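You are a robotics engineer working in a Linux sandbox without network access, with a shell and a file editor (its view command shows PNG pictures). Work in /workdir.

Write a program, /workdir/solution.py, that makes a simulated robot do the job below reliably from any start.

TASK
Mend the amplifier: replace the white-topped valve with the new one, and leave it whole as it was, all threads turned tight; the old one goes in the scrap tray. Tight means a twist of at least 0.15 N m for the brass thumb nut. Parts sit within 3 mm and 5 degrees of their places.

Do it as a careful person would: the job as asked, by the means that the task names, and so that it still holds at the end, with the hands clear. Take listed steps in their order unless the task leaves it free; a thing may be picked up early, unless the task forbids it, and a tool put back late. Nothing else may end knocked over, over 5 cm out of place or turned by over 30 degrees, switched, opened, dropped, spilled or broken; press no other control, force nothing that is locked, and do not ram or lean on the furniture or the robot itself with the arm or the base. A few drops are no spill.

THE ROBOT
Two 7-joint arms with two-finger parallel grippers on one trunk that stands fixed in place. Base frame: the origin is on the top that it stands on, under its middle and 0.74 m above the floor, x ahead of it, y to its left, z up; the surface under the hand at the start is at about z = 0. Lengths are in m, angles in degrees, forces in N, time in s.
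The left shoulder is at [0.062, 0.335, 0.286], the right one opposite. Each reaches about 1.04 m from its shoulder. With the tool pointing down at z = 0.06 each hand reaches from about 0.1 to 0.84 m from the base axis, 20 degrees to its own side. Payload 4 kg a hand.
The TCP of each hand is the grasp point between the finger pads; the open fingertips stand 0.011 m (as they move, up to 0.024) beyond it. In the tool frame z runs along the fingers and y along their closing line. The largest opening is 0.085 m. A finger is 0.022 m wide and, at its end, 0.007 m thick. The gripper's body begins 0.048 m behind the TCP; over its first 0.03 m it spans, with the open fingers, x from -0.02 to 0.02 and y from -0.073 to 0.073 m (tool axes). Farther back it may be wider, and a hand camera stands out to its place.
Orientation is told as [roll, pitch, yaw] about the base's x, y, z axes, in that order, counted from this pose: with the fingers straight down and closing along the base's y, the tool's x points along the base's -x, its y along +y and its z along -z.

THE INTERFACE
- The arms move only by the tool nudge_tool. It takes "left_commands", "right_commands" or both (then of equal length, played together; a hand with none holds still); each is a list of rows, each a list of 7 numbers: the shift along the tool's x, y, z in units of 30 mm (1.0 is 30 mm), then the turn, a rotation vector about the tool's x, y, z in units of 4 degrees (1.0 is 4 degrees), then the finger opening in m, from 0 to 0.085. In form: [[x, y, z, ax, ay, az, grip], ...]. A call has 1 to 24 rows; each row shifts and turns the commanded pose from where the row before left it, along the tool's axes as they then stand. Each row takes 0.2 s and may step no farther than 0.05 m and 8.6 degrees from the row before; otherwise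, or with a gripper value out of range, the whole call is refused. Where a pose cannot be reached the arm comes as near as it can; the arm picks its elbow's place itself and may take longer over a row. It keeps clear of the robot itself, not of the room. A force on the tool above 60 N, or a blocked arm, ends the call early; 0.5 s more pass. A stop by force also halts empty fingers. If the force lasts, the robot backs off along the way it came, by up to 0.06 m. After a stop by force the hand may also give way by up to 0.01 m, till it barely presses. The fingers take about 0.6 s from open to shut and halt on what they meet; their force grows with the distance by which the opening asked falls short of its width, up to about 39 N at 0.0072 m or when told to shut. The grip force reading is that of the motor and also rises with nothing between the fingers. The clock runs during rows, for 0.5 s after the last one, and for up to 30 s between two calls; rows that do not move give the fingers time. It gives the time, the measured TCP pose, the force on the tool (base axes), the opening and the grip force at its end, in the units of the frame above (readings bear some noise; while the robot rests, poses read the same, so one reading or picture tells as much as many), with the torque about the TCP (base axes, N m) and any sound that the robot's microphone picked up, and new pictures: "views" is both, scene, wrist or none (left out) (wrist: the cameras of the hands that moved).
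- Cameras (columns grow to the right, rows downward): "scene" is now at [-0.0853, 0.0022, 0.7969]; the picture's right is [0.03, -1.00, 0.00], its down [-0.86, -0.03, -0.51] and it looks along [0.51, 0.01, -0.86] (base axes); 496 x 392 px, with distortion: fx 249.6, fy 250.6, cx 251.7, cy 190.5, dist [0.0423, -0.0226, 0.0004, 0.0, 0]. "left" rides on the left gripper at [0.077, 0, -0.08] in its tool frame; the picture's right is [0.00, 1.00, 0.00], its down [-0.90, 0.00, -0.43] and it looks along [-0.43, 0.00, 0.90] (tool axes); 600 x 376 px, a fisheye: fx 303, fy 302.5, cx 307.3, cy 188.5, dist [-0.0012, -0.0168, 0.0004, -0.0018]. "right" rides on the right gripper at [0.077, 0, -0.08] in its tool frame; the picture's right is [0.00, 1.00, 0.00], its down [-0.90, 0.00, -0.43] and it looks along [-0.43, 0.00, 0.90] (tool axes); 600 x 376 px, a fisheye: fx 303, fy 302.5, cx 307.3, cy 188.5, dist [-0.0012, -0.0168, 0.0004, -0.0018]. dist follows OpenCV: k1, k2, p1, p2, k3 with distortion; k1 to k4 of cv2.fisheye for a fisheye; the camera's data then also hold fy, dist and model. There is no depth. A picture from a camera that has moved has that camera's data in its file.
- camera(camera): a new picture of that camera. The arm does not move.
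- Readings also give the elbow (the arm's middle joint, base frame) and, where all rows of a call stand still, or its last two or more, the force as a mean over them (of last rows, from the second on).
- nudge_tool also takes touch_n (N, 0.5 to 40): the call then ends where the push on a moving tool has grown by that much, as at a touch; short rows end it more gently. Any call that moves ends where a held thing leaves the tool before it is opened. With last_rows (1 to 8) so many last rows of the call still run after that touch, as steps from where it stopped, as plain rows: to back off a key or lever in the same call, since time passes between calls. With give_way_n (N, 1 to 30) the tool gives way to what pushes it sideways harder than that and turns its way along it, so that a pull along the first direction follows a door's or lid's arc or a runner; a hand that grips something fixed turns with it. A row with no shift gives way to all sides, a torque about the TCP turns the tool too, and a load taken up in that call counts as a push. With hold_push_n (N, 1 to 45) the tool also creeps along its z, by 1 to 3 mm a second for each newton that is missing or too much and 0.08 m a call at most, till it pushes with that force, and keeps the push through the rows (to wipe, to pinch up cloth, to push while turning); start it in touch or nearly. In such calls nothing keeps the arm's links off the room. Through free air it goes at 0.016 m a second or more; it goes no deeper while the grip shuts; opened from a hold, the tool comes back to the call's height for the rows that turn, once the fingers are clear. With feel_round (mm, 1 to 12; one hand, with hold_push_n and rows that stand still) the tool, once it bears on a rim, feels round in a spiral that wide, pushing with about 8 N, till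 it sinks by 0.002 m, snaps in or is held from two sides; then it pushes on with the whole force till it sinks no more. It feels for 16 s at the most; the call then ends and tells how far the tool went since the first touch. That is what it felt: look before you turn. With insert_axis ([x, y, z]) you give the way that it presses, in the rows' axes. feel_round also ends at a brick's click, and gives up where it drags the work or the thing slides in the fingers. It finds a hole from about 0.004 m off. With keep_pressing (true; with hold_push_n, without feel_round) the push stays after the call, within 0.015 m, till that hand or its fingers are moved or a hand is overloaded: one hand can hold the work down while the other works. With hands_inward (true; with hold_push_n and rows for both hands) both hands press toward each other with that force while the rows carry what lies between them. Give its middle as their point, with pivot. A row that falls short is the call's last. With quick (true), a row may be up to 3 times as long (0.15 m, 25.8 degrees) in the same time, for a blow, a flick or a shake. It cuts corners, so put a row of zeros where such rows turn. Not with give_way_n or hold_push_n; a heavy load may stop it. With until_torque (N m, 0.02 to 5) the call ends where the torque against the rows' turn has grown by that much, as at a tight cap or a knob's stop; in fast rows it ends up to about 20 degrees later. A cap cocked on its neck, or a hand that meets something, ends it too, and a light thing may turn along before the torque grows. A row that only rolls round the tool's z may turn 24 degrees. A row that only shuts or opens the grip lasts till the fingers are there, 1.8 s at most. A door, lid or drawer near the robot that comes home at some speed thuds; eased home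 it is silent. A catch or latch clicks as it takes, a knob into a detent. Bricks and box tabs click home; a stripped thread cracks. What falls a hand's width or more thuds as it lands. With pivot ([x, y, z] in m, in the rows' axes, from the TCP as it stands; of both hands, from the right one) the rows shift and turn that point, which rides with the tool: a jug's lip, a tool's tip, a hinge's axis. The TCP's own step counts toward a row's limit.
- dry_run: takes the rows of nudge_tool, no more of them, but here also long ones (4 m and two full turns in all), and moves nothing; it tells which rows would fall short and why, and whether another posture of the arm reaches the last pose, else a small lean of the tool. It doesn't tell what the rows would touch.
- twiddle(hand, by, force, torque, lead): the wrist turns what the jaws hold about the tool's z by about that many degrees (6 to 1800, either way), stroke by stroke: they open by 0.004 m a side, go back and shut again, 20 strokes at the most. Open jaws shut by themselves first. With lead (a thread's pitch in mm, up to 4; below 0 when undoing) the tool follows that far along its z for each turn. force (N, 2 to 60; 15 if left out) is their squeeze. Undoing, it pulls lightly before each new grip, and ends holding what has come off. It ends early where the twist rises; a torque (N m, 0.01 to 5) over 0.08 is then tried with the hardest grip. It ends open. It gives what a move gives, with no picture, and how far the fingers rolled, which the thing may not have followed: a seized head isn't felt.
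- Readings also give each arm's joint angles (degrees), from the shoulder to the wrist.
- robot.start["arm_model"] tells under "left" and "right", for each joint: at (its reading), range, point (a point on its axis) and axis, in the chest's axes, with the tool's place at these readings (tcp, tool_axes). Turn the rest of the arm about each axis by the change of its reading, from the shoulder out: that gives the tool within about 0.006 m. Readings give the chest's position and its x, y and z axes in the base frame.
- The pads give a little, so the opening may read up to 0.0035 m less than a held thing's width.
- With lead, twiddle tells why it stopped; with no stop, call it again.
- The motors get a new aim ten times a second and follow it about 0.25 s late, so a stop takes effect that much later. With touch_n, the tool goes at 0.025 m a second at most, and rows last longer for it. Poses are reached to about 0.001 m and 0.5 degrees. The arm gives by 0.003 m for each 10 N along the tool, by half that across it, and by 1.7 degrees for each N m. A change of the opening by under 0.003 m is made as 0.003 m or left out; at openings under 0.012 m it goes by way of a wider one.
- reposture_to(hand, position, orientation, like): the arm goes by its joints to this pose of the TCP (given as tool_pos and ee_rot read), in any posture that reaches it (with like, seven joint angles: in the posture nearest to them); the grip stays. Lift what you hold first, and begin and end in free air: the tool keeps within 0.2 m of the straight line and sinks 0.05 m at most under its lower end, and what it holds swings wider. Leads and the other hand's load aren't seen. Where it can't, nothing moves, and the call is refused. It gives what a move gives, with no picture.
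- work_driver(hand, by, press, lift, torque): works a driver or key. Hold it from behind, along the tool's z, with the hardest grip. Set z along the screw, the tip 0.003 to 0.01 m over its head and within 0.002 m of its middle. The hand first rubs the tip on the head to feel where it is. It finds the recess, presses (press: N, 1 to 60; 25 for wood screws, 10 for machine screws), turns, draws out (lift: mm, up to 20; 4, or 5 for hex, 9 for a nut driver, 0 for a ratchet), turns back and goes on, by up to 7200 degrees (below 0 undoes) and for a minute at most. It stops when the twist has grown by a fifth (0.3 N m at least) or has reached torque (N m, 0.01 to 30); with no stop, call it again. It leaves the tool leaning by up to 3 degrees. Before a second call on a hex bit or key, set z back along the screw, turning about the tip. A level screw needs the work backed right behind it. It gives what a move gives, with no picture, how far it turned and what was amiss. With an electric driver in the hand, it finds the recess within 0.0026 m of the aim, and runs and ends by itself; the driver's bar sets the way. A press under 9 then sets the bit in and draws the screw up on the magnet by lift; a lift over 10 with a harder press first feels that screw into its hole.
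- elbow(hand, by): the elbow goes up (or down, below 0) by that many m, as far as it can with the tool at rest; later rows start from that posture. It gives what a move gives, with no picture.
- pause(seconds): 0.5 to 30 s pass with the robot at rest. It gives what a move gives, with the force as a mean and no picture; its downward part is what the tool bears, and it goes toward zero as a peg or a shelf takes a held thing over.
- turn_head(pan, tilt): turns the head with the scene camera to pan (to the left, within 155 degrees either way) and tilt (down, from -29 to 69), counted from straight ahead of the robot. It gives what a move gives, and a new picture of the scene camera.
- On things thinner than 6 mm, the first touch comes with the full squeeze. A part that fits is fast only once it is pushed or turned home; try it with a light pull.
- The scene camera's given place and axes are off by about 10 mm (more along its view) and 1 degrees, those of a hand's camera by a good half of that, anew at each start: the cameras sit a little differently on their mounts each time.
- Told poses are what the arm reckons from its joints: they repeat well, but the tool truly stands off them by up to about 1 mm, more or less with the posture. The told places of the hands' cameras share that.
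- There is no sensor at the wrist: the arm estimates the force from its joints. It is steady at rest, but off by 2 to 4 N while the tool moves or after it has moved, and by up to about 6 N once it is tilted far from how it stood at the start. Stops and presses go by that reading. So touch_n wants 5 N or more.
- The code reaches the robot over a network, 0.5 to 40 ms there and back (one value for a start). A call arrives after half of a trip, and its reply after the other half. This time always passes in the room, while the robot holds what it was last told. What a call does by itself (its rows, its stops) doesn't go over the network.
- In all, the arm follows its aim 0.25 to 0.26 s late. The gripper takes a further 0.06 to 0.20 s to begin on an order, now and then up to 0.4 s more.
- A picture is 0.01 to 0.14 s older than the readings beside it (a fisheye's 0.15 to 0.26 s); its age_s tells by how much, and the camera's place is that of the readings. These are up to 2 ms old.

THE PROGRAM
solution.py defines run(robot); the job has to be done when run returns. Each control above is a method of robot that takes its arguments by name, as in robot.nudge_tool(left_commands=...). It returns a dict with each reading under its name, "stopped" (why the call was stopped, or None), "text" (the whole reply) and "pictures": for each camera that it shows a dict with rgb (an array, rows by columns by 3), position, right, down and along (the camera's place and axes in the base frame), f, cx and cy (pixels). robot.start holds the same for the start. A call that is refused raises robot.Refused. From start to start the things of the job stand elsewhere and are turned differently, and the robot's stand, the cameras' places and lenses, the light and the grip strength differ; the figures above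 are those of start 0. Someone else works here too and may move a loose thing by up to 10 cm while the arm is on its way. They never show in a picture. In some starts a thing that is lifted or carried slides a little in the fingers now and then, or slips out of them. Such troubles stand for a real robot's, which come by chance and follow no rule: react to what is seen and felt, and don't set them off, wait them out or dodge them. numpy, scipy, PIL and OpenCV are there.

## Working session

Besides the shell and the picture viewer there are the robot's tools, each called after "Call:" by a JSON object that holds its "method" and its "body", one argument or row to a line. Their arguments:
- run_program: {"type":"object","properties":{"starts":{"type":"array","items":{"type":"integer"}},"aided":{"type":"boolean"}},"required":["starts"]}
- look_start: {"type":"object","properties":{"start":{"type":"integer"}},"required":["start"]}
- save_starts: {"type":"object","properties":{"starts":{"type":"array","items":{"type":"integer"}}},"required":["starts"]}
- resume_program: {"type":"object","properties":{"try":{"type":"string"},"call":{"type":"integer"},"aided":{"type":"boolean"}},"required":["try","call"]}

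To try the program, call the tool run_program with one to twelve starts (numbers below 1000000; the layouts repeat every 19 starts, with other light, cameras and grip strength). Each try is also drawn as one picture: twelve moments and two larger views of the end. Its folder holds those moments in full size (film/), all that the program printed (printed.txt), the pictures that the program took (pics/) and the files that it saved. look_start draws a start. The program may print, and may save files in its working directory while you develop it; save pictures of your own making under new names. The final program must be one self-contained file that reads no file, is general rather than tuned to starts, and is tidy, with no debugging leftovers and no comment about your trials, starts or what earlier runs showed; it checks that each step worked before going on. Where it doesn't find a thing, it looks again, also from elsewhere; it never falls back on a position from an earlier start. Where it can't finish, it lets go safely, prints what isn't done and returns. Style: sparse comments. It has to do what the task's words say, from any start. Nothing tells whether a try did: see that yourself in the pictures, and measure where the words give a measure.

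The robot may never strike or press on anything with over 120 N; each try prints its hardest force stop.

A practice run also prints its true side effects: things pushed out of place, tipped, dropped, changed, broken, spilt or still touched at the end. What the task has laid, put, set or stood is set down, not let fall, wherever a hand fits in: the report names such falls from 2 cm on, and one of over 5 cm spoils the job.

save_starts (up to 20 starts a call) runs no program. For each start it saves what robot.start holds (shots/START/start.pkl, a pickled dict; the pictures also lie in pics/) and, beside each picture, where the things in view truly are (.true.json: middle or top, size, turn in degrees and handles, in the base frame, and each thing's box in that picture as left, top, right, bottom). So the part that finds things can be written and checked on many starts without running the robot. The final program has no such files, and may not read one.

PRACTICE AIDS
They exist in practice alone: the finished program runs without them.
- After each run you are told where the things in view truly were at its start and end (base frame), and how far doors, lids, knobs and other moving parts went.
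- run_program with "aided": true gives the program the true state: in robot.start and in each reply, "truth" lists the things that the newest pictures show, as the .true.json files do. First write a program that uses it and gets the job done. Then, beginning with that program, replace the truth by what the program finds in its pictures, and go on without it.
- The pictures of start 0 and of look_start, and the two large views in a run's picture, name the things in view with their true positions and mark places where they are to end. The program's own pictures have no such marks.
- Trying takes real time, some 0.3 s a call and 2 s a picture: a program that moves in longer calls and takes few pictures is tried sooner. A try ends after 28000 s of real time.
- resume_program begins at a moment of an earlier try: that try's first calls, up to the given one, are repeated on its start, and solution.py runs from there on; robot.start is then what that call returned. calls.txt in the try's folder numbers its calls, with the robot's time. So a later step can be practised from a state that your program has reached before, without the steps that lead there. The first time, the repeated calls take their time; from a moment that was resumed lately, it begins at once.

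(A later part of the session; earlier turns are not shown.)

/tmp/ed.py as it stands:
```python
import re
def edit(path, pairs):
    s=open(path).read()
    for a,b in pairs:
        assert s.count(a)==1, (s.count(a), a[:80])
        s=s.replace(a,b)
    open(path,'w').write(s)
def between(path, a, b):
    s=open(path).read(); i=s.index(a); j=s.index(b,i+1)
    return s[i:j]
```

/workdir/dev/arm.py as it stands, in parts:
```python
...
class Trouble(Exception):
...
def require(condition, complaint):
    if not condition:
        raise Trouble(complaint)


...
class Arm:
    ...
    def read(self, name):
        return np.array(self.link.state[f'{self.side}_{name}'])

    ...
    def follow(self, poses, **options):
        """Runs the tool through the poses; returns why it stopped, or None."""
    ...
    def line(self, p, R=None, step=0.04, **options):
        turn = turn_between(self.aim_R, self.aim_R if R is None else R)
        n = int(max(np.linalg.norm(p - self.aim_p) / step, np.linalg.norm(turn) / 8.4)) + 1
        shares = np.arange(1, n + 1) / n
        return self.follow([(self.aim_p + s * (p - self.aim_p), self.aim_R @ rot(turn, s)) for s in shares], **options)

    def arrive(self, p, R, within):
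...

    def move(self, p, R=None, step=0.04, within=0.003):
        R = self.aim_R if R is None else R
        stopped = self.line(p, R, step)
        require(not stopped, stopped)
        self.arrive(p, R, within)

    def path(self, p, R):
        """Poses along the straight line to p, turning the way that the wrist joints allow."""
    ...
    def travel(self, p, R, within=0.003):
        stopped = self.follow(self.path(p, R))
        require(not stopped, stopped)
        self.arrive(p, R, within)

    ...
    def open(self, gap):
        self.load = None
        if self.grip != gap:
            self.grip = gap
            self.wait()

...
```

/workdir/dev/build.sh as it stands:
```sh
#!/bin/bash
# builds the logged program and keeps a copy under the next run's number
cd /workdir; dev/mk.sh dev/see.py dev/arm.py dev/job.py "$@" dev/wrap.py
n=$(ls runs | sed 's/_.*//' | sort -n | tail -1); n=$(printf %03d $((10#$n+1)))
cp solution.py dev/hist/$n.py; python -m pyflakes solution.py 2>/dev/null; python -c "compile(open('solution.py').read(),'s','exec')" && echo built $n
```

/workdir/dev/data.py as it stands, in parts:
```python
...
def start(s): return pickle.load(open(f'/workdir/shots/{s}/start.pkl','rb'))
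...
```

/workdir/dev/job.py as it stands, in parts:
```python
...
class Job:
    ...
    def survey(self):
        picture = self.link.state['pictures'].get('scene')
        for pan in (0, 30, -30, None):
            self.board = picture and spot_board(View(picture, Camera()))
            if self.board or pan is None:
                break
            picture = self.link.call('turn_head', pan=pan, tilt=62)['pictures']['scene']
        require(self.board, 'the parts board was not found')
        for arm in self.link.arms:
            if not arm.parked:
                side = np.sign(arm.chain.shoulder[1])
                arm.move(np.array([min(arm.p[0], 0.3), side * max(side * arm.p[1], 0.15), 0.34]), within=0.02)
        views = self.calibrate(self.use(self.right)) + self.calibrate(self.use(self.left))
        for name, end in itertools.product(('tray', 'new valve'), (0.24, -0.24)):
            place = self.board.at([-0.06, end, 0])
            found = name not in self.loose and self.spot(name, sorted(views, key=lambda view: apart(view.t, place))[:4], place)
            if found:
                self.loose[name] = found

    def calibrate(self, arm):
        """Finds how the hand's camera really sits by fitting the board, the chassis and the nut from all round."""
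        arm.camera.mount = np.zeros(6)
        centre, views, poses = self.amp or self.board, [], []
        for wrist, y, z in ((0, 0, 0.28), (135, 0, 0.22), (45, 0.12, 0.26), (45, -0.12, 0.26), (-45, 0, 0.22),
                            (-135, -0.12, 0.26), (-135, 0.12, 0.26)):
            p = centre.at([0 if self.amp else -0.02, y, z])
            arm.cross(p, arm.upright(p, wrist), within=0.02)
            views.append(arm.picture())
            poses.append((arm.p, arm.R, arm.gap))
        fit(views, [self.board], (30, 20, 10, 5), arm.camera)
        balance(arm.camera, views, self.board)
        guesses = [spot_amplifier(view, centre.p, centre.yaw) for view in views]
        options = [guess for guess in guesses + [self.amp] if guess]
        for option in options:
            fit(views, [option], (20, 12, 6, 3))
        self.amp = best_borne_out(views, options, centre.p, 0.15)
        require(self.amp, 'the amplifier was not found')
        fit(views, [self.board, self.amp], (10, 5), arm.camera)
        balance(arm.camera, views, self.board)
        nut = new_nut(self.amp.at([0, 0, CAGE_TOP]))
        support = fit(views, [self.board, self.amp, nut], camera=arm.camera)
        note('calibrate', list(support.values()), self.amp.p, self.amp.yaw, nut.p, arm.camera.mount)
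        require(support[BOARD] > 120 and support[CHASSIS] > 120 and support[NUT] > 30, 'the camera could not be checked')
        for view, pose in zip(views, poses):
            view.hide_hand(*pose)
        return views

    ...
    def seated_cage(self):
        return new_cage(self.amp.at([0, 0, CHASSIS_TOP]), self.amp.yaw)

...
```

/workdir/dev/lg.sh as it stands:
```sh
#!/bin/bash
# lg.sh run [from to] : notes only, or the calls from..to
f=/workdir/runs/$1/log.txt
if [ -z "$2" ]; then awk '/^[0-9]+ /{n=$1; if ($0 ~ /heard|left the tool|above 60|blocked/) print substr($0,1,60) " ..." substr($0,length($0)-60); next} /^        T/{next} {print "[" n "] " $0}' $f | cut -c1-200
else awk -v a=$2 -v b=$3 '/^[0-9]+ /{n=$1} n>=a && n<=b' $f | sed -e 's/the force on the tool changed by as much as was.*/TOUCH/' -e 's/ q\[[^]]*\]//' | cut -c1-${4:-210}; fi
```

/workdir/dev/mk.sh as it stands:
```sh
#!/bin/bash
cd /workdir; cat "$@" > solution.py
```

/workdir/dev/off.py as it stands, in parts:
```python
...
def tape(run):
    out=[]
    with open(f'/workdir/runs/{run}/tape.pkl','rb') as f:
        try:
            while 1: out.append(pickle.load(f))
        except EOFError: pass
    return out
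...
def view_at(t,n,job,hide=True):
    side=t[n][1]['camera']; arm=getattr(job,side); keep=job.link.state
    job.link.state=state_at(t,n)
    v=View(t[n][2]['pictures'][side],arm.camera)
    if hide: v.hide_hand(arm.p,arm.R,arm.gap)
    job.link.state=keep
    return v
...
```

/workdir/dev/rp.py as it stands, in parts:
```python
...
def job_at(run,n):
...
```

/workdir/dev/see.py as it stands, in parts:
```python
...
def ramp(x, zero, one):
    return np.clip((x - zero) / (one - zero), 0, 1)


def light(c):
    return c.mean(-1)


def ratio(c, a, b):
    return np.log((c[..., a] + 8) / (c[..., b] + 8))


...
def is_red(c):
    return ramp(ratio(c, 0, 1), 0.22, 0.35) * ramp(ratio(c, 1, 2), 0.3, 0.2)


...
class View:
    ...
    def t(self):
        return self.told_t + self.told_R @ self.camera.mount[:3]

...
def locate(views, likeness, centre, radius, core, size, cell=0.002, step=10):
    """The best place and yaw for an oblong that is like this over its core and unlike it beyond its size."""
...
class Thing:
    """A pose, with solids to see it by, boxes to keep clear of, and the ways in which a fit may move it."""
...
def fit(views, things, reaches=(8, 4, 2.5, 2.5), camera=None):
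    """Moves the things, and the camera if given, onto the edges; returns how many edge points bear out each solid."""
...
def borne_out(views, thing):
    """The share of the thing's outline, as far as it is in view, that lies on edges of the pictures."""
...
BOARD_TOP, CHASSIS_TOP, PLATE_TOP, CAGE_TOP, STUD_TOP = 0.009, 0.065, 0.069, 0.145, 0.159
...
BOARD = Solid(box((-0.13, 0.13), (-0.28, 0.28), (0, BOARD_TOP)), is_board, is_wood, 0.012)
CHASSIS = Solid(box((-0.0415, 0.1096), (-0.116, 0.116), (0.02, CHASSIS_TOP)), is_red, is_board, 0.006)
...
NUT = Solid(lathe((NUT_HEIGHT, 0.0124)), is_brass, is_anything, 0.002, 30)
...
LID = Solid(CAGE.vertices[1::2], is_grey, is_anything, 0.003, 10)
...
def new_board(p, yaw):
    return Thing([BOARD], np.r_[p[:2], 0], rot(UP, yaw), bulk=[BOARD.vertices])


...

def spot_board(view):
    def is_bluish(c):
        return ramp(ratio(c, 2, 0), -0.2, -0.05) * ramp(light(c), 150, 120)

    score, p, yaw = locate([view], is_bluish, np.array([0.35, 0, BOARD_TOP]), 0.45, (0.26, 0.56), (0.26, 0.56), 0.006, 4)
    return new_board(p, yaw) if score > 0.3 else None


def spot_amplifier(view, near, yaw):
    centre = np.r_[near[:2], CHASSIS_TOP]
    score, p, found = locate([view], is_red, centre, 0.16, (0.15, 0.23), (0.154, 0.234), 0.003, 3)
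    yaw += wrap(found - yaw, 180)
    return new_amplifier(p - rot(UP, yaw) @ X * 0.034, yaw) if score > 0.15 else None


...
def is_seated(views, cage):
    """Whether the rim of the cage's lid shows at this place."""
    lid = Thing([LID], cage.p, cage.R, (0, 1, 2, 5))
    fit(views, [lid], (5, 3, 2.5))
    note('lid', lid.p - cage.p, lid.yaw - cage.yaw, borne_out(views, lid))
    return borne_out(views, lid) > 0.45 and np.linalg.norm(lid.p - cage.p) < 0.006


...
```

```bash
cd /workdir && python dev/stats.py 075 091 099_start14[5689] 099_start15 2>&1 | cut -c1-150
```

```text
amp still              n= 33 min 0.42 (091_start140:338) 10% 0.48 med 0.53 max 0.62 (075_start127:336)
behind stands          n= 34 min 0.01 (075_start116:156) 10% 0.01 med 0.01 max 0.02 (075_start128:156)
cage share             n= 87 min 0.44 (099_start146:147) 10% 0.58 med 0.68 max 0.77 (091_start139:149)
cage slotted           n= 87 min 2.22 (075_start132:356) 10% 2.67 med 2.96 max 3.43 (099_start146:384)
cal board              n= 70 min 494.00 (075_start122:25) 10% 537.00 med 569.00 max 629.00 (091_start137:27)
cal chassis            n= 70 min 313.00 (099_start148:25) 10% 377.00 med 421.00 max 526.00 (099_start151:25)
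cal nut                n= 70 min 95.00 (099_start154:49) 10% 113.00 med 143.00 max 193.00 (091_start136:25)
close share cage       n= 35 min 0.24 (099_start151:331) 10% 0.29 med 0.38 max 0.57 (075_start130:332)
close share nut        n= 39 min 0.00 (091_start136:132) 10% 0.87 med 1.00 max 1.00 (099_start156:375)
close share tray       n= 34 min 0.33 (075_start122:228) 10% 0.37 med 0.62 max 0.81 (099_start155:198)
close shift cage       n= 35 min 0.10 (099_start149:354) 10% 0.22 med 0.61 max 1.30 (075_start126:327)
close shift nut        n= 39 min 0.00 (091_start136:132) 10% 0.86 med 1.63 max 2.56 (091_start142:199)
close shift tray       n= 34 min 0.72 (075_start122:228) 10% 1.84 med 2.57 max 3.36 (091_start140:200)
dark in tray           n= 34 min 0.98 (099_start145:205) 10% 1.00 med 1.00 max 1.00 (099_start156:206)
dome ratio             n= 34 min 3.29 (099_start148:154) 10% 3.49 med 3.79 max 4.46 (091_start144:155)
dome white             n= 34 min 135.34 (075_start128:156) 10% 141.23 med 160.17 max 214.24 (075_start127:155)
held support           n=101 min 176.00 (075_start127:180) 10% 253.00 med 327.00 max 379.00 (091_start135:309)
lid off                n= 68 min 0.61 (099_start153:121) 10% 1.21 med 1.69 max 3.39 (091_start133:369)
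lid share              n= 68 min 0.50 (091_start133:124) 10% 0.65 med 0.75 max 0.95 (075_start128:122)
lying place            n= 23 min 0.93 (091_start134:194) 10% 1.00 med 1.00 max 1.00 (091_start144:193)
nut off                n= 41 min 0.00 (075_start116:396) 10% 0.00 med 0.00 max 0.01 (075_start127:353)
nut on                 n= 68 min 0.68 (099_start153:58) 10% 0.76 med 0.86 max 0.97 (091_start137:60)
nut out                n= 33 min 0.00 (075_start122:424) 10% 0.00 med 0.00 max 0.02 (099_start154:401)
ridge held             n=101 min 60.53 (075_start124:181) 10% 72.45 med 99.18 max 142.85 (091_start138:253)
ridge seated           n= 86 min 25.00 (099_start148:311) 10% 46.66 med 69.22 max 174.96 (075_start127:300)
share amp              n=318 min 0.24 (099_start152:58) 10% 0.28 med 0.34 max 0.51 (091_start136:347)
share cage             n= 84 min 0.44 (099_start146:147) 10% 0.57 med 0.67 max 0.77 (091_start139:149)
share new valve        n= 35 min 0.38 (075_start129:232) 10% 0.40 med 0.50 max 0.65 (099_start150:243)
share nut              n= 41 min 0.64 (075_start122:388) 10% 0.85 med 1.00 max 1.00 (099_start156:367)
share tray             n= 34 min 0.53 (099_start152:197) 10% 0.63 med 0.77 max 0.89 (091_start133:197)
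share valve close      n= 23 min 0.31 (091_start135:219) 10% 0.35 med 0.47 max 0.60 (091_start137:223)
top level new valve    n=104 min 0.00 (075_start116:235) 10% 25.14 med 47.49 max 152.16 (091_start140:221)
```

```bash
cd /workdir && cat > /tmp/p4.py <<'EOF'
exec(open('/tmp/ed.py').read())
J='/workdir/dev/job.py'; S='/workdir/dev/see.py'; A='/workdir/dev/arm.py'
edit(S, [(between(S, "def spot_board(view):", "def spot_amplifier"),
'''def spot_board(view):
    def is_blue_or_red(c):
        return np.maximum(ramp(ratio(c, 2, 0), -0.2, -0.05) * ramp(light(c), 150, 120), is_red(c))

    score, p, yaw = locate([view], is_blue_or_red, np.array([0.35, 0, BOARD_TOP]), 0.45, (0.25, 0.55), (0.285, 0.585), 0.006, 4)
    return new_board(p, yaw) if score > 0.55 else None


''')])
edit(J, [("support[BOARD] > 120 and support[CHASSIS] > 120 and support[NUT] > 30", "support[BOARD] > 300 and support[CHASSIS] > 160 and support[NUT] > 30"),
("        picture = self.link.state['pictures'].get('scene')\n", "        self.amp, picture = None, self.link.state['pictures'].get('scene')\n")])
edit(A, [('''        R = self.aim_R if R is None else R
        stopped = self.line(p, R, step)
        require(not stopped, stopped)
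        self.arrive(p, R, within)
''','''        R = self.aim_R if R is None else R
        self.retreat(self.aim_p, self.line(p, R, step))
        self.arrive(p, R, within)
'''),
('''        stopped = self.follow(self.path(p, R))
        require(not stopped, stopped)
''','''        self.retreat(self.aim_p, self.follow(self.path(p, R)))
'''),
('''    def move(self, p''','''    def retreat(self, start, stopped):
        """If a move through free air was stopped, goes back some way toward its start."""
        if stopped:
            self.line(self.aim_p + np.clip(start - self.aim_p, -0.05, 0.05), step=0.01)
            raise Trouble(stopped)

    def move(self, p''')])
EOF
python /tmp/p4.py; cat > dev/t59.py <<'EOF'
exec(open('/workdir/dev/rp.py').read())
import re
on,off=[],[]
for run in ['091_start133','099_start148','099_start153','075_start128','091_start137','099_start150','075_start122','099_start155']:
    L=open(f'/workdir/runs/{run}/log.txt').read().split('\n'); t=tape(run)
    j=job_at(run,60); ns=[]; cage_on=True; last=[]
    for l in L:
        m=re.match(r'(\d+) ',l)
        if m and t[int(m[1])][0]=='camera': last.append(int(m[1]))
        if 'T black valve cage' in l: cage_on=l.split('[')[1].split(']')[0].endswith(',105')
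        if l.startswith('amp ['):
            vs=[view_at(t,n,j) for n in last[-2:]]; c=j.seated_cage()
            lid=Thing([LID],c.p,c.R,(0,1,2,5)); fit(vs,[lid],(5,3,2.5))
            (on if cage_on else off).append((round(borne_out(vs,lid),2),round(float(np.linalg.norm(lid.p-c.p))*1000,1)))
print(sorted(on)[:12]); print(sorted(off)[-12:])
EOF
timeout 500 python dev/t59.py; dev/lg.sh 099_start146 | sed -n 14,50p | cut -c1-180
```

```text
[(np.float64(0.51), 1.5), (np.float64(0.55), 1.4), (np.float64(0.57), 1.3), (np.float64(0.58), 0.9), (np.float64(0.58), 1.5), (np.float64(0.6), 2.3), (np.float64(0.62), 1.7), (np.float64(0.62), 2.5), (np.float64(0.63), 2.0), (np.float64(0.64), 3.2), (np.float64(0.67), 1.9), (np.float64(0.67), 2.2)]
[(np.float64(0.12), 2.8), (np.float64(0.12), 4.1), (np.float64(0.12), 4.3), (np.float64(0.12), 4.7), (np.float64(0.13), 1.7), (np.float64(0.13), 2.8), (np.float64(0.15), 3.1), (np.float64(0.16), 3.4), (np.float64(0.16), 4.1), (np.float64(0.16), 5.8), (np.float64(0.18), 4.6), (np.float64(0.24), 5.4)]
[125] best [ 0.3007 -0.1107  0.0325  0.2144] [0.36 0.36 0.36 0.36 0.36 0.36]
[125] amp [ 0.2722 -0.1108  0.    ] 0.21596431426178817 [0.33 0.4 ]
[125] lid [-0.0001  0.      0.0012] -0.025945653740945818 0.8913043478260869
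133 284.0 remove_cage.back_off.move L8  [273.2,-110.6,223.6] ...ing left the tool; the commanded pose is now the measured one
[133] TROUBLE the cage slipped out of the left hand
[147] cage [ 0.2594 -0.1115  0.1245] [0.2662 0.0403 0.9631] 179.22479749382757 0.4354561101549053 2.7322543325103785 6.879188104121319
[147] upright [ 0.259  -0.1118  0.009 ] 0.17272727272727273
[147] best [  0.2594  -0.1115   0.1245 179.2248] [0.44]
[147] found cage [ 0.2594 -0.1115  0.1245] 179.22479749382757 8.606117124385511 [ 0.2731 -0.1107  0.1824  0.2156]
[147] righting 0.23010685120201707 ('left', array([ 0.2704, -0.1099,  0.1645]), array([-0.2662, -0.0403, -0.9631]), 0.05)
[152] TROUBLE the left hand shut to 0.0544 m instead of 0.05 m
[167] cage [ 0.2673 -0.1104  0.1206] [-0.0386  0.0004  0.9993] -179.78258681690755 0.6090909090909091 2.709899929372974 7.4753575589411065
[167] upright [ 0.267  -0.1077  0.009 ] 0.1621212121212121
[167] best [   0.2673   -0.1104    0.1206 -179.7826] [0.61]
[167] found cage [ 0.2673 -0.1104  0.1206] -179.78258681690755 179.47552134466295 [  0.2594  -0.1115   0.1245 179.2248]
[167] righting 0.023633974409947398 ('left', array([ 0.2657, -0.1104,  0.1621]), array([ 0.0386, -0.0004, -0.9993]), 0.05)
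[173] release left [0.3775 0.0896 0.0903] [ 0.     -0.0013 -1.    ] [0. 0. 1.]
[193] cage [0.3796 0.0895 0.0502] [0.0027 0.0026 1.    ] 0.040740170013856804 0.7393939393939394 3.351477566031398 8.857068901251234
[193] upright [0.3796 0.0895 0.009 ] 0.740909090909091
[193] best [0.3796 0.0895 0.049  0.0155] [0.74]
[193] found cage [0.3796 0.0895 0.049 ] 0.015548249567139539 0.0 [   0.3785    0.0899    0.049  -179.8707]
[199] best [ 0.3009 -0.1107  0.0325  0.2076] [0.37 0.37 0.37 0.37 0.37 0.37]
[199] amp [ 0.2724 -0.1108  0.    ] 0.21130686821278413 [0.45 0.29]
[199] domes 36.38042481740315 153.79856872558594 [-0.    -0.034 -0.   ]
[199] red behind 0.006896551724137931
205 409.3 take_old_valve.take_valve.back_off.move L7  [271.4 ...0] F[-0.1,-2.1,-3.0] g28.8 q[58,38,-13,85,9,58,17] heard: pop
[222] ridge [97.5159 11.6153]
[222] held [-0.0006 -0.0003  0.0678] [ 0.0133  0.0031 -0.9999] 89.78587991107807 11.61529506306087 [285, 54] [0.3291 0.0056 0.2656]
[236] best [ 0.2336  0.0948  0.0165 -0.2628] [0.71 0.71 0.7  0.67 0.67 0.67 0.65 0.44 0.42]
[236] found tray [0.2336 0.0948 0.0165] -0.26279408470134935 0.0 [ 0.2359  0.0958  0.0165 -0.1257]
[243] close [ 0.001 -0.002  0.   ] 0.2698372271928972 0.5777777777777777
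[248] dark in tray 1.0
[255] valve spots [0.89, 0.95]
[255] best [   0.2924   -0.357     0.0247 -152.2873] [0.57]
[255] top level new valve 46.450174967447914
[255] found new valve [ 0.2924 -0.357   0.0247] -152.28727666513376 -152.28727666513376 [   0.2924   -0.3557    0.0247 -150.1966]
[260] valve spots [0.98]
```

```bash
cd /workdir && sed -i 's/return borne_out(views, lid) > 0.45 and/return borne_out(views, lid) > 0.37 and/' dev/see.py && dev/build.sh
```

```text
built 100
```

Call:
{"method": "run_program", "body": {
  "starts": [157,158,159,160,161,162,163,164,165,166,167,168],
  "aided": true
}}

```text
start 157: the program ran to its end; ended at 915 s after 426 calls; force stops 0; side effects: none; picture: runs/100_start157/film.png
truly, at the start (base frame, m): black valve cage middle [0.321, -0.01, 0.105], turned -90.0 degrees; valve middle [0.321, 0.024, 0.097], turned -90.0 degrees; valve middle [0.185, -0.227, 0.015], turned -24.0 degrees; brass thumb nut middle [0.321, -0.01, 0.152], turned -90.0 degrees; white-topped valve middle [0.321, -0.044, 0.097], turned -90.0 degrees; scrap tray top [0.285, 0.195, 0.013], turned -90.0 degrees; valve amplifier middle [0.349, -0.01, 0.084], turned -90.0 degrees; scrap tray middle [0.285, 0.195, 0.021], turned -90.0 degrees; amplifier leaflet middle [0.603, -0.002, 0.133], turned -89.0 degrees; blue parts board middle [0.345, -0.01, 0.013], turned -90.0 degrees
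truly, at the end (base frame, m): black valve cage middle [0.322, -0.009, 0.105], turned -90.0 degrees; valve middle [0.321, 0.024, 0.097], turned -90.0 degrees; valve middle [0.321, -0.044, 0.097], turned -91.0 degrees; brass thumb nut middle [0.321, -0.01, 0.151], turned 102.0 degrees; white-topped valve middle [0.283, 0.194, 0.028], turned 4.0 degrees; scrap tray top [0.285, 0.195, 0.013], turned -90.0 degrees; valve amplifier middle [0.349, -0.01, 0.084], turned -90.0 degrees; blue parts board middle [0.345, -0.01, 0.013], turned -90.0 degrees; amplifier leaflet middle [0.603, -0.002, 0.133], turned -89.0 degrees; scrap tray middle [0.285, 0.195, 0.021], turned -90.0 degrees
refit_cage: the fingers met something beside the cage
Done.

start 158: the program ran to its end; ended at 888 s after 405 calls; force stops 0; side effects: none; picture: runs/100_start158/film.png
truly, at the start (base frame, m): black valve cage middle [0.221, -0.01, 0.105], turned -90.0 degrees; valve middle [0.221, 0.024, 0.097], turned -90.0 degrees; valve middle [0.278, -0.212, 0.025], turned -137.0 degrees; brass thumb nut middle [0.221, -0.01, 0.152], turned -90.0 degrees; white-topped valve middle [0.221, -0.044, 0.097], turned -90.0 degrees; scrap tray top [0.185, 0.195, 0.013], turned -90.0 degrees; amplifier leaflet middle [0.501, -0.007, 0.133], turned -91.0 degrees; valve amplifier middle [0.249, -0.01, 0.084], turned -90.0 degrees; blue parts board middle [0.245, -0.01, 0.013], turned -90.0 degrees; scrap tray middle [0.185, 0.195, 0.021], turned -90.0 degrees
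truly, at the end (base frame, m): black valve cage middle [0.222, -0.011, 0.105], turned -90.0 degrees; valve middle [0.222, 0.024, 0.097], turned -90.0 degrees; valve middle [0.222, -0.044, 0.097], turned -90.0 degrees; brass thumb nut middle [0.222, -0.01, 0.151], turned 93.0 degrees; white-topped valve middle [0.185, 0.192, 0.028], turned 15.0 degrees; scrap tray top [0.185, 0.195, 0.013], turned -90.0 degrees; valve amplifier middle [0.25, -0.01, 0.084], turned -90.0 degrees; blue parts board middle [0.245, -0.01, 0.013], turned -90.0 degrees; amplifier leaflet middle [0.501, -0.007, 0.133], turned -91.0 degrees; scrap tray middle [0.185, 0.195, 0.021], turned -90.0 degrees
Done.

start 159: the program ran to its end; ended at 921 s after 411 calls; force stops 0; side effects: none; picture: runs/100_start159/film.png
truly, at the start (base frame, m): black valve cage middle [0.271, 0.04, 0.105], turned -90.0 degrees; valve middle [0.271, 0.074, 0.097], turned -90.0 degrees; valve middle [0.177, -0.204, 0.025], turned -57.0 degrees; brass thumb nut middle [0.271, 0.04, 0.152], turned -90.0 degrees; white-topped valve middle [0.271, 0.006, 0.097], turned -90.0 degrees; scrap tray top [0.235, 0.245, 0.013], turned -90.0 degrees; valve amplifier middle [0.299, 0.04, 0.084], turned -90.0 degrees; amplifier leaflet middle [0.563, 0.015, 0.133], turned -91.0 degrees; scrap tray middle [0.235, 0.245, 0.021], turned -90.0 degrees; blue parts board middle [0.295, 0.04, 0.013], turned -90.0 degrees
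truly, at the end (base frame, m): black valve cage middle [0.271, 0.04, 0.105], turned -90.0 degrees; valve middle [0.271, 0.074, 0.097], turned -90.0 degrees; valve middle [0.271, 0.006, 0.097], turned -89.0 degrees; brass thumb nut middle [0.271, 0.04, 0.151], turned 99.0 degrees; white-topped valve middle [0.235, 0.245, 0.028], turned 15.0 degrees; scrap tray top [0.235, 0.245, 0.013], turned -90.0 degrees; valve amplifier middle [0.299, 0.04, 0.084], turned -90.0 degrees; blue parts board middle [0.295, 0.04, 0.013], turned -90.0 degrees; scrap tray middle [0.235, 0.245, 0.021], turned -90.0 degrees; amplifier leaflet middle [0.563, 0.015, 0.133], turned -91.0 degrees
Done.

start 160: the program ran to its end; ended at 905 s after 412 calls; force stops 0; side effects: none; picture: runs/100_start160/film.png
truly, at the start (base frame, m): black valve cage middle [0.271, 0.04, 0.105], turned -90.0 degrees; valve middle [0.271, 0.074, 0.097], turned -90.0 degrees; valve middle [0.155, -0.219, 0.021], turned 139.0 degrees; brass thumb nut middle [0.271, 0.04, 0.152], turned -90.0 degrees; white-topped valve middle [0.271, 0.006, 0.097], turned -90.0 degrees; scrap tray top [0.235, 0.245, 0.013], turned -90.0 degrees; amplifier leaflet middle [0.552, 0.061, 0.133], turned -92.0 degrees; valve amplifier middle [0.299, 0.04, 0.084], turned -90.0 degrees; scrap tray middle [0.235, 0.245, 0.021], turned -90.0 degrees; blue parts board middle [0.295, 0.04, 0.013], turned -90.0 degrees
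truly, at the end (base frame, m): black valve cage middle [0.27, 0.04, 0.105], turned -90.0 degrees; valve middle [0.271, 0.075, 0.097], turned -90.0 degrees; valve middle [0.271, 0.007, 0.097], turned -90.0 degrees; brass thumb nut middle [0.271, 0.041, 0.151], turned 91.0 degrees; white-topped valve middle [0.235, 0.244, 0.028], turned 16.0 degrees; scrap tray top [0.235, 0.245, 0.013], turned -90.0 degrees; valve amplifier middle [0.299, 0.041, 0.084], turned -90.0 degrees; blue parts board middle [0.295, 0.04, 0.013], turned -90.0 degrees; amplifier leaflet middle [0.552, 0.061, 0.133], turned -92.0 degrees; scrap tray middle [0.235, 0.245, 0.021], turned -90.0 degrees
Done.

start 161: the program ran to its end; ended at 1063 s after 503 calls; force stops 0; side effects: none; picture: runs/100_start161/film.png
truly, at the start (base frame, m): black valve cage middle [0.221, -0.01, 0.105], turned -90.0 degrees; valve middle [0.221, 0.024, 0.097], turned -90.0 degrees; valve middle [0.259, -0.344, 0.015], turned 156.0 degrees; brass thumb nut middle [0.221, -0.01, 0.152], turned -90.0 degrees; white-topped valve middle [0.221, -0.044, 0.097], turned -90.0 degrees; scrap tray top [0.185, 0.195, 0.013], turned -90.0 degrees; valve amplifier middle [0.249, -0.01, 0.084], turned -90.0 degrees; amplifier leaflet middle [0.509, -0.087, 0.133], turned -90.0 degrees
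truly, at the end (base frame, m): black valve cage middle [0.221, -0.009, 0.105], turned -90.0 degrees; valve middle [0.221, 0.024, 0.097], turned -90.0 degrees; valve middle [0.221, -0.044, 0.097], turned -91.0 degrees; brass thumb nut middle [0.221, -0.01, 0.151], turned 97.0 degrees; white-topped valve middle [0.186, 0.195, 0.028], turned 15.0 degrees; scrap tray top [0.185, 0.195, 0.013], turned -90.0 degrees; valve amplifier middle [0.249, -0.01, 0.084], turned -90.0 degrees; blue parts board middle [0.245, -0.01, 0.013], turned -90.0 degrees; scrap tray middle [0.185, 0.195, 0.021], turned -90.0 degrees; amplifier leaflet middle [0.509, -0.087, 0.133], turned -90.0 degrees
remove_nut: the nut slipped out of the left hand
fit_new_valve: the hands met
Done.

start 162: the program ran to its end; ended at 911 s after 407 calls; force stops 0; side effects: none; picture: runs/100_start162/film.png
truly, at the start (base frame, m): black valve cage middle [0.271, 0.04, 0.105], turned -90.0 degrees; valve middle [0.271, 0.074, 0.097], turned -90.0 degrees; valve middle [0.173, -0.228, 0.024], turned 177.0 degrees; brass thumb nut middle [0.271, 0.04, 0.152], turned -90.0 degrees; white-topped valve middle [0.271, 0.006, 0.097], turned -90.0 degrees; scrap tray top [0.235, 0.245, 0.013], turned -90.0 degrees; amplifier leaflet middle [0.549, -0.001, 0.133], turned -87.0 degrees; valve amplifier middle [0.299, 0.04, 0.084], turned -90.0 degrees; scrap tray middle [0.235, 0.245, 0.021], turned -90.0 degrees; blue parts board middle [0.295, 0.04, 0.013], turned -90.0 degrees
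truly, at the end (base frame, m): black valve cage middle [0.27, 0.04, 0.105], turned -90.0 degrees; valve middle [0.271, 0.074, 0.097], turned -90.0 degrees; valve middle [0.271, 0.006, 0.097], turned -89.0 degrees; brass thumb nut middle [0.271, 0.04, 0.151], turned 101.0 degrees; white-topped valve middle [0.235, 0.243, 0.028], turned 16.0 degrees; scrap tray top [0.235, 0.245, 0.013], turned -90.0 degrees; valve amplifier middle [0.299, 0.04, 0.084], turned -90.0 degrees; blue parts board middle [0.295, 0.04, 0.013], turned -90.0 degrees; amplifier leaflet middle [0.549, -0.001, 0.133], turned -87.0 degrees; scrap tray middle [0.235, 0.245, 0.021], turned -90.0 degrees
Done.

start 163: the program ran to its end; ended at 890 s after 408 calls; force stops 0; side effects: none; picture: runs/100_start163/film.png
truly, at the start (base frame, m): black valve cage middle [0.271, -0.06, 0.105], turned -90.0 degrees; valve middle [0.271, -0.026, 0.097], turned -90.0 degrees; valve middle [0.276, -0.254, 0.025], turned 117.0 degrees; brass thumb nut middle [0.271, -0.06, 0.152], turned -90.0 degrees; white-topped valve middle [0.271, -0.094, 0.097], turned -90.0 degrees; scrap tray top [0.235, 0.145, 0.013], turned -90.0 degrees; valve amplifier middle [0.299, -0.06, 0.084], turned -90.0 degrees; amplifier leaflet middle [0.555, -0.045, 0.133], turned -87.0 degrees; scrap tray middle [0.235, 0.145, 0.021], turned -90.0 degrees; blue parts board middle [0.295, -0.06, 0.013], turned -90.0 degrees
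truly, at the end (base frame, m): black valve cage middle [0.272, -0.06, 0.105], turned -90.0 degrees; valve middle [0.271, -0.026, 0.097], turned -90.0 degrees; valve middle [0.271, -0.094, 0.097], turned -91.0 degrees; brass thumb nut middle [0.271, -0.06, 0.151], turned 91.0 degrees; white-topped valve middle [0.235, 0.142, 0.028], turned 15.0 degrees; scrap tray top [0.235, 0.145, 0.013], turned -90.0 degrees; valve amplifier middle [0.299, -0.06, 0.084], turned -90.0 degrees; blue parts board middle [0.295, -0.06, 0.013], turned -90.0 degrees; amplifier leaflet middle [0.555, -0.045, 0.133], turned -87.0 degrees; scrap tray middle [0.235, 0.145, 0.021], turned -90.0 degrees
Done.

start 164: the program ran to its end; ended at 895 s after 407 calls; force stops 0; side effects: none; picture: runs/100_start164/film.png
truly, at the start (base frame, m): black valve cage middle [0.221, -0.01, 0.105], turned -90.0 degrees; valve middle [0.221, 0.024, 0.097], turned -90.0 degrees; valve middle [0.232, -0.226, 0.025], turned -133.0 degrees; brass thumb nut middle [0.221, -0.01, 0.152], turned -90.0 degrees; white-topped valve middle [0.221, -0.044, 0.097], turned -90.0 degrees; scrap tray top [0.185, 0.195, 0.013], turned -90.0 degrees; amplifier leaflet middle [0.507, 0.023, 0.133], turned -90.0 degrees; valve amplifier middle [0.249, -0.01, 0.084], turned -90.0 degrees; scrap tray middle [0.185, 0.195, 0.021], turned -90.0 degrees; blue parts board middle [0.245, -0.01, 0.013], turned -90.0 degrees
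truly, at the end (base frame, m): black valve cage middle [0.221, -0.01, 0.105], turned -90.0 degrees; valve middle [0.221, 0.024, 0.097], turned -90.0 degrees; valve middle [0.221, -0.044, 0.097], turned -89.0 degrees; brass thumb nut middle [0.221, -0.01, 0.151], turned 89.0 degrees; white-topped valve middle [0.186, 0.193, 0.028], turned 15.0 degrees; scrap tray top [0.185, 0.195, 0.013], turned -90.0 degrees; valve amplifier middle [0.249, -0.01, 0.084], turned -90.0 degrees; blue parts board middle [0.245, -0.01, 0.013], turned -90.0 degrees; scrap tray middle [0.185, 0.195, 0.021], turned -90.0 degrees; amplifier leaflet middle [0.507, 0.023, 0.133], turned -90.0 degrees
Done.

start 165: the program ran to its end; ended at 1322 s after 641 calls; force stops 0; side effects: none; picture: runs/100_start165/film.png
truly, at the start (base frame, m): black valve cage middle [0.271, -0.11, 0.105], turned -90.0 degrees; valve middle [0.271, -0.076, 0.097], turned -90.0 degrees; valve middle [0.292, -0.354, 0.025], turned -151.0 degrees; brass thumb nut middle [0.271, -0.11, 0.152], turned -90.0 degrees; white-topped valve middle [0.271, -0.144, 0.097], turned -90.0 degrees; scrap tray top [0.235, 0.095, 0.013], turned -90.0 degrees; valve amplifier middle [0.299, -0.11, 0.084], turned -90.0 degrees; amplifier leaflet middle [0.546, -0.141, 0.133], turned -88.0 degrees; blue parts board middle [0.295, -0.11, 0.013], turned -90.0 degrees
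truly, at the end (base frame, m): black valve cage middle [0.271, -0.11, 0.105], turned -90.0 degrees; valve middle [0.271, -0.076, 0.097], turned -90.0 degrees; valve middle [0.271, -0.144, 0.097], turned -88.0 degrees; brass thumb nut middle [0.271, -0.11, 0.151], turned 180.0 degrees; white-topped valve middle [0.233, 0.093, 0.028], turned 16.0 degrees; scrap tray top [0.235, 0.095, 0.013], turned -90.0 degrees; valve amplifier middle [0.299, -0.11, 0.084], turned -90.0 degrees; blue parts board middle [0.295, -0.11, 0.013], turned -90.0 degrees; amplifier leaflet middle [0.546, -0.141, 0.133], turned -88.0 degrees; scrap tray middle [0.235, 0.095, 0.021], turned -90.0 degrees
remove_nut: the nut slipped out of the left hand
refit_cage: the fingers met something beside the cage
refit_nut: the nut slipped out of the left hand
Done.

start 166: the program ran to its end; ended at 923 s after 421 calls; force stops 0; side effects: none; picture: runs/100_start166/film.png
truly, at the start (base frame, m): black valve cage middle [0.271, 0.04, 0.105], turned -90.0 degrees; valve middle [0.271, 0.074, 0.097], turned -90.0 degrees; valve middle [0.304, -0.22, 0.025], turned 3.0 degrees; brass thumb nut middle [0.271, 0.04, 0.152], turned -90.0 degrees; white-topped valve middle [0.271, 0.006, 0.097], turned -90.0 degrees; scrap tray top [0.235, 0.245, 0.013], turned -90.0 degrees; valve amplifier middle [0.299, 0.04, 0.084], turned -90.0 degrees; amplifier leaflet middle [0.539, 0.105, 0.133], turned -90.0 degrees; scrap tray middle [0.235, 0.245, 0.021], turned -90.0 degrees; blue parts board middle [0.295, 0.04, 0.013], turned -90.0 degrees
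truly, at the end (base frame, m): black valve cage middle [0.272, 0.041, 0.105], turned -90.0 degrees; valve middle [0.271, 0.074, 0.097], turned -90.0 degrees; valve middle [0.271, 0.006, 0.097], turned -90.0 degrees; brass thumb nut middle [0.271, 0.04, 0.151], turned 101.0 degrees; white-topped valve middle [0.236, 0.242, 0.028], turned 15.0 degrees; scrap tray top [0.235, 0.245, 0.013], turned -90.0 degrees; valve amplifier middle [0.299, 0.04, 0.084], turned -90.0 degrees; blue parts board middle [0.295, 0.04, 0.013], turned -90.0 degrees; amplifier leaflet middle [0.539, 0.105, 0.133], turned -90.0 degrees; scrap tray middle [0.235, 0.245, 0.021], turned -90.0 degrees
Done.

start 167: the program ran to its end; ended at 915 s after 412 calls; force stops 0; side effects: none; picture: runs/100_start167/film.png
truly, at the start (base frame, m): black valve cage middle [0.271, 0.04, 0.105], turned -90.0 degrees; valve middle [0.271, 0.074, 0.097], turned -90.0 degrees; valve middle [0.305, -0.219, 0.025], turned 87.0 degrees; brass thumb nut middle [0.271, 0.04, 0.152], turned -90.0 degrees; white-topped valve middle [0.271, 0.006, 0.097], turned -90.0 degrees; scrap tray top [0.235, 0.245, 0.013], turned -90.0 degrees; amplifier leaflet middle [0.553, 0.093, 0.133], turned -91.0 degrees; valve amplifier middle [0.299, 0.04, 0.084], turned -90.0 degrees; blue parts board middle [0.295, 0.04, 0.013], turned -90.0 degrees; scrap tray middle [0.235, 0.245, 0.021], turned -90.0 degrees
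truly, at the end (base frame, m): black valve cage middle [0.271, 0.04, 0.105], turned -90.0 degrees; valve middle [0.271, 0.074, 0.097], turned -90.0 degrees; valve middle [0.271, 0.006, 0.097], turned -90.0 degrees; brass thumb nut middle [0.271, 0.04, 0.151], turned 100.0 degrees; white-topped valve middle [0.234, 0.244, 0.028], turned 15.0 degrees; scrap tray top [0.235, 0.245, 0.013], turned -90.0 degrees; valve amplifier middle [0.299, 0.04, 0.084], turned -90.0 degrees; blue parts board middle [0.295, 0.04, 0.013], turned -90.0 degrees; scrap tray middle [0.235, 0.245, 0.021], turned -90.0 degrees; amplifier leaflet middle [0.553, 0.093, 0.133], turned -91.0 degrees
Done.

start 168: the program ran to its end; ended at 943 s after 427 calls; force stops 0; side effects: none; picture: runs/100_start168/film.png
truly, at the start (base frame, m): black valve cage middle [0.271, 0.04, 0.105], turned -90.0 degrees; valve middle [0.271, 0.074, 0.097], turned -90.0 degrees; valve middle [0.253, -0.228, 0.024], turned 56.0 degrees; brass thumb nut middle [0.271, 0.04, 0.152], turned -90.0 degrees; white-topped valve middle [0.271, 0.006, 0.097], turned -90.0 degrees; scrap tray top [0.235, 0.245, 0.013], turned -90.0 degrees; valve amplifier middle [0.299, 0.04, 0.084], turned -90.0 degrees; scrap tray middle [0.235, 0.245, 0.021], turned -90.0 degrees; amplifier leaflet middle [0.551, 0.06, 0.133], turned -89.0 degrees; blue parts board middle [0.295, 0.04, 0.013], turned -90.0 degrees
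truly, at the end (base frame, m): black valve cage middle [0.271, 0.041, 0.105], turned -89.0 degrees; valve middle [0.271, 0.074, 0.097], turned -90.0 degrees; valve middle [0.271, 0.006, 0.097], turned -88.0 degrees; brass thumb nut middle [0.271, 0.04, 0.151], turned 100.0 degrees; white-topped valve middle [0.233, 0.244, 0.028], turned 16.0 degrees; scrap tray top [0.235, 0.245, 0.013], turned -90.0 degrees; valve amplifier middle [0.299, 0.04, 0.084], turned -90.0 degrees; blue parts board middle [0.295, 0.04, 0.013], turned -90.0 degrees; amplifier leaflet middle [0.551, 0.06, 0.133], turned -89.0 degrees; scrap tray middle [0.235, 0.245, 0.021], turned -90.0 degrees
Done.
```

```bash
cd /workdir; n=$(grep -B2 "TROUBLE the hands met" runs/100_start161/log.txt | grep -oE "^[0-9]+" | tail -1); dev/lg.sh 100_start161 $((n-14)) $((n+22)) 190 | grep -v picture | cut -c1-190; echo; dev/lg.sh 100_start165 | grep -E "TROUBLE|found|close|heard|nut " | cut -c1-150
```

```text
253 480.2 take_lying_valve.take.shut.wait L1  [255.3,-359.1,29.7] [-0.2,8.3,76.2] F[0.1,-1.3,2.4] g31.7 
        T valve [259,-345,15] 157.0 94
254 481.5 take_valve.take_lying_valve.back_off.move L4  [257.1,-352.9,69.8] [-0.2,8.4,76.2] F[-0.9,0.3,0.3] g31.7 
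        T valve [261,-338,56] 157.0 94
255 483.4 present.cross.rise.move L7  [256.2,-352.1,240.1] [-2.0,11.7,75.9] F[-0.8,-2.4,-0.3] g32.0 
        T valve [260,-342,211] 110.0 138
256 488.7 fit_new_valve.present.cross.travel L24  [321.0,-26.7,253.1] [26.8,-59.2,-132.9] F[-2.2,1.2,-0.1] g32.0 
        T valve [311,-55,255] 39.0 65
257 489.9 fit_new_valve.present.cross.travel L3  [329.9,13.6,255.0] [0.2,-64.5,-90.4] F[-2.9,-0.5,0.1] g32.0 
        T valve [330,-17,258] 44.0 62
258 490.9 fit_new_valve.present.open.wait R1  [213.2,-273.2,775.1] [-55.0,1.4,111.1] F[4.0,-0.2,-1.5] g56.0 
259 494.6 fit_new_valve.present.cross.swing R {'like': '[50,-3,0,108,0,75,-27]'} [239.4,-113.2,315.3] [0.2,-0.1,-157.3] F[0.7,-0.3,-0.5] g56.0 
260 499.0 fit_new_valve.present.cross.travel R19  [331.3,-31.6,337.3] [19.2,5.2,-14.3] F[0.4,-0.6,-0.8] g56.0 
261 499.7 fit_new_valve.present.pass_up.travel R1  [330.5,-30.4,337.8] [19.1,4.7,-14.4] F[0.9,-0.8,-1.3] g56.0 
262 500.4 present.pass_up.travel.arrive R1  [328.8,-30.7,337.2] [19.2,4.7,-14.4] F[0.4,-1.1,-1.2] g56.0 
263 502.7 fit_new_valve.present.pass_up.feel R11 {'touch_n': 7} [329.2,-20.5,310.2] [19.0,4.7,-14.4] F[1.8,-0.5,0.2] g56.0 stopped in row 9 (right hand): TOUCH
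        T valve [330,-15,255] 43.0 63
264 503.9 fit_new_valve.present.pass_up.feel R5 {'touch_n': 7} [328.8,-19.5,306.5] [19.0,4.7,-14.4] F[2.0,-1.2,-1.6] g56.0 stopped in row 4 (right hand): TOUCH
        T valve [331,-14,252] 42.0 64
265 505.1 fit_new_valve.present.pass_up.feel R4 {'touch_n': 7} [329.5,-18.1,302.8] [19.0,4.7,-14.4] F[1.2,-0.9,-0.8] g56.0 stopped in row 4 (right hand): TOUCH
        T valve [332,-12,249] 40.0 66
266 506.3 fit_new_valve.present.pass_up.feel R3 {'touch_n': 7} [330.1,-16.9,299.2] [19.1,4.7,-14.4] F[0.2,-1.2,-1.1] g56.0 stopped in row 3 (right hand): TOUCH
        T valve [332,-11,247] 38.0 68
267 507.5 fit_new_valve.present.pass_up.feel R2 {'touch_n': 7} [328.9,-16.0,296.5] [19.1,4.7,-14.4] F[0.5,-0.8,-1.4] g56.0 stopped in row 2 (right hand): TOUCH
        T valve [332,-10,244] 36.0 69
TROUBLE the hands met
268 508.8 recover R4  [328.5,-33.2,343.5] [19.2,4.7,-14.5] F[1.5,-0.7,-1.2] g56.0 
269 511.5 recover.feel L11 {'touch_n': 12} [331.0,46.6,258.0] [-0.5,-60.8,-89.0] F[-2.8,-1.4,0.2] g32.0 
        T valve [331,16,259] 36.0 69
270 513.0 hold_level.use.park.swing R {'like': '[50,-3,0,108,0,75,134]'} [239.7,-113.3,315.8] [0.2,-0.2,4.4] F[1.3,0.3,0.9] g56.0 
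        T valve [331,16,258] 36.0 69
271 516.4 hold_level.use.park.swing R {'like': '[20,-28,0,48,0,105,134]'} [213.2,-272.9,775.9] [45.6,-35.1,-40.6] F[3.5,0.3,-1.3] g56.0 
        T valve [331,17,258] 36.0 69
272 519.5 free_spot.look_round.cross.travel L13  [320.4,-209.3,245.7] [0.3,0.0,-124.5] F[-1.2,-0.1,1.7] g32.0 
        T valve [312,-222,219] -87.0 130
        T valve [312,-222,219] -87.0 129
275 524.2 free_spot.look_round.cross.travel L16  [320.5,-208.7,244.9] [-0.1,0.0,115.3] F[-1.2,0.4,1.3] g32.0 
        T valve [314,-195,218] 153.0 130
        T valve [314,-195,219] 153.0 130
278 529.0 free_spot.look_round.cross.travel L16  [320.9,-208.9,245.4] [-0.2,0.0,-4.5] F[-0.6,-0.6,2.3] g32.0 
        T valve [337,-210,219] 34.0 130
        T valve [336,-210,219] 34.0 130
281 530.8 touch_down.cross.rise.move L1  [320.5,-208.8,250.8] [-0.2,-0.1,-4.4] F[-0.1,-0.5,2.1] g32.0 
        T valve [336,-210,224] 34.0 130
282 533.9 lay_valve_aside.touch_down.cross.travel L13  [319.1,-209.2,250.6] [-0.2,6.2,89.9] F[-0.9,-1.4,2.0] g31.7 
        T valve [319,-197,222] 128.0 136
283 535.2 lay_valve_aside.touch_down.cross.travel L4  [319.1,-209.1,118.7] [-0.3,6.2,89.8] F[-0.1,-2.2,1.1] g31.7 
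        T valve [320,-197,90] 128.0 136
284 538.0 put_aside.lay_valve_aside.touch_down.feel L15 {'touch_n': 7} [319.3,-208.8,71.2] [-0.3,6.0,89.8] F[0.0,0.0,2.1] g31.7 stopped in row 11 (left hand): TOUCH
        T valve [320,-196,43] 128.0 136
285 539.1 put_aside.lay_valve_aside.touch_down.feel L6 {'touch_n': 7} [319.7,-208.8,70.7] [-0.3,6.2,89.8] F[0.0,-2.9,2.5] g31.7 stopped in row 3 (left hand): TOUCH
        T valve [320,-196,43] 131.0 133
286 544.4 fit_new_valve.put_aside.lay_valve_aside L24 {'hold_push_n': 8} [319.6,-255.0,62.6] [-0.4,5.7,89.8] F[-0.7,3.0,4.4] g31.7 
        T valve [320,-240,37] 140.0 121
        T white-topped valve [186,194,28] 15.0 93
287 545.4 fit_new_valve.put_aside.lay_valve_aside L2 {'hold_push_n': 8} [319.0,-260.3,63.1] [-0.1,6.6,89.8] F[-1.3,0.5,2.7] g31.7 
        T valve [319,-246,38] 139.0 122
288 546.3 lay_valve_aside.let_lie.open.wait L1  [319.3,-260.1,63.1] [-0.1,6.6,89.8] F[-1.1,0.8,2.5] g40.0 
        T valve [320,-258,24] 177.0 92
289 547.8 lay_valve_aside.let_lie.back_off.move L5  [319.4,-253.4,122.9] [0.0,6.6,89.9] F[-1.2,-1.6,2.2] g40.0 

[58] nut [ 0.2713 -0.1107  0.146 ] 0.5897435897435898 0.8333333333333334
[106] TROUBLE the nut slipped out of the left hand
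[117] nut [ 0.2713 -0.1108  0.1498] 0.0 0.0
[129] found nut [ 0.3105 -0.246   0.0155] 0.0 0.0 [   0.3198   -0.2141    0.1887 -173.5878]
[137] close [-0.0008  0.0023  0.    ] 0.0 0.7948717948717948
[184] found cage [0.3771 0.0895 0.049 ] -0.01109743522368943 0.0 [0.3772 0.0898 0.049  0.054 ]
196 395.9 take_old_valve.take_valve.back_off.move L7  [270.7 ....9] F[0.5,0.5,-0.9] g28.8 q[52,40,-24,84,18,60,10] heard: pop
[227] found tray [0.2339 0.0959 0.0165] -0.22161135372729782 0.0 [0.2352 0.0963 0.0165 0.3672]
[234] close [ 0.0017 -0.0018  0.    ] 0.37040246309213515 0.7391304347826086
[246] found new valve [ 0.2933 -0.3563  0.0247] -151.9831017635579 -151.9831017635579 [   0.2923   -0.3558    0.0247 -150.7013]
319 602.2 fit_new_valve.insert.wait L10 {'hold_push_n': 25}  ...] F[-2.6,9.0,25.0] g28.5 q[73,39,13,88,-12,55,39] heard: snap
[355] found cage [0.377  0.0894 0.049 ] 0.023441606803558376 0.0 [ 0.3771  0.0895  0.049  -0.0111]
[367] TROUBLE the fingers met something beside the cage
[381] found cage [0.3191 0.0915 0.049 ] -0.08328468770633339 0.0 [0.377  0.0894 0.049  0.0234]
[393] close [0.0004 0.     0.    ] 0.28424207936628165 0.4263565891472868
[417] nut [ 0.2714 -0.1109  0.1498] 0.0 0.0
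[423] found nut [ 0.3705 -0.2874  0.0155] 0.0 0.0 [ 0.3703 -0.2861  0.0155  0.    ]
[431] close [-0.0011  0.0012  0.    ] 0.0 0.9230769230769231
[456] nut [ 0.2713 -0.1111  0.1498] 0.0 0.0
[462] found nut [ 0.3444 -0.3105  0.0155] 0.0 0.0 [ 0.345  -0.3106  0.0155  0.    ]
[468] close [-0.001   0.0014  0.    ] 0.0 0.9487179487179487
[529] nut [ 0.2712 -0.1109  0.1498] 0.0 0.0
[535] found nut [ 0.3458 -0.3035  0.0155] 0.0 0.0 [ 0.3458 -0.3027  0.0155  0.    ]
[541] close [-0.0011  0.0009  0.    ] 0.0 0.8461538461538461
[566] nut [ 0.2713 -0.111   0.1498] 0.0 0.0
[572] found nut [ 0.345  -0.3111  0.0155] 0.0 0.0 [ 0.3455 -0.3109  0.0155  0.    ]
[579] close [-0.0015  0.0006  0.    ] 0.0 0.717948717948718
[582] TROUBLE the nut slipped out of the left hand
[590] nut [ 0.2715 -0.1109  0.1498] 0.0 0.0
[596] found nut [ 0.3451 -0.2759  0.0155] 0.0 0.0 [  0.3378  -0.2692   0.2253 -60.0765]
[602] close [-0.0012  0.0013  0.    ] 0.0 1.0
[630] nut out 0
[640] nut [ 0.2712 -0.1111  0.1458] 0.5512820512820513 0.8205128205128205
```

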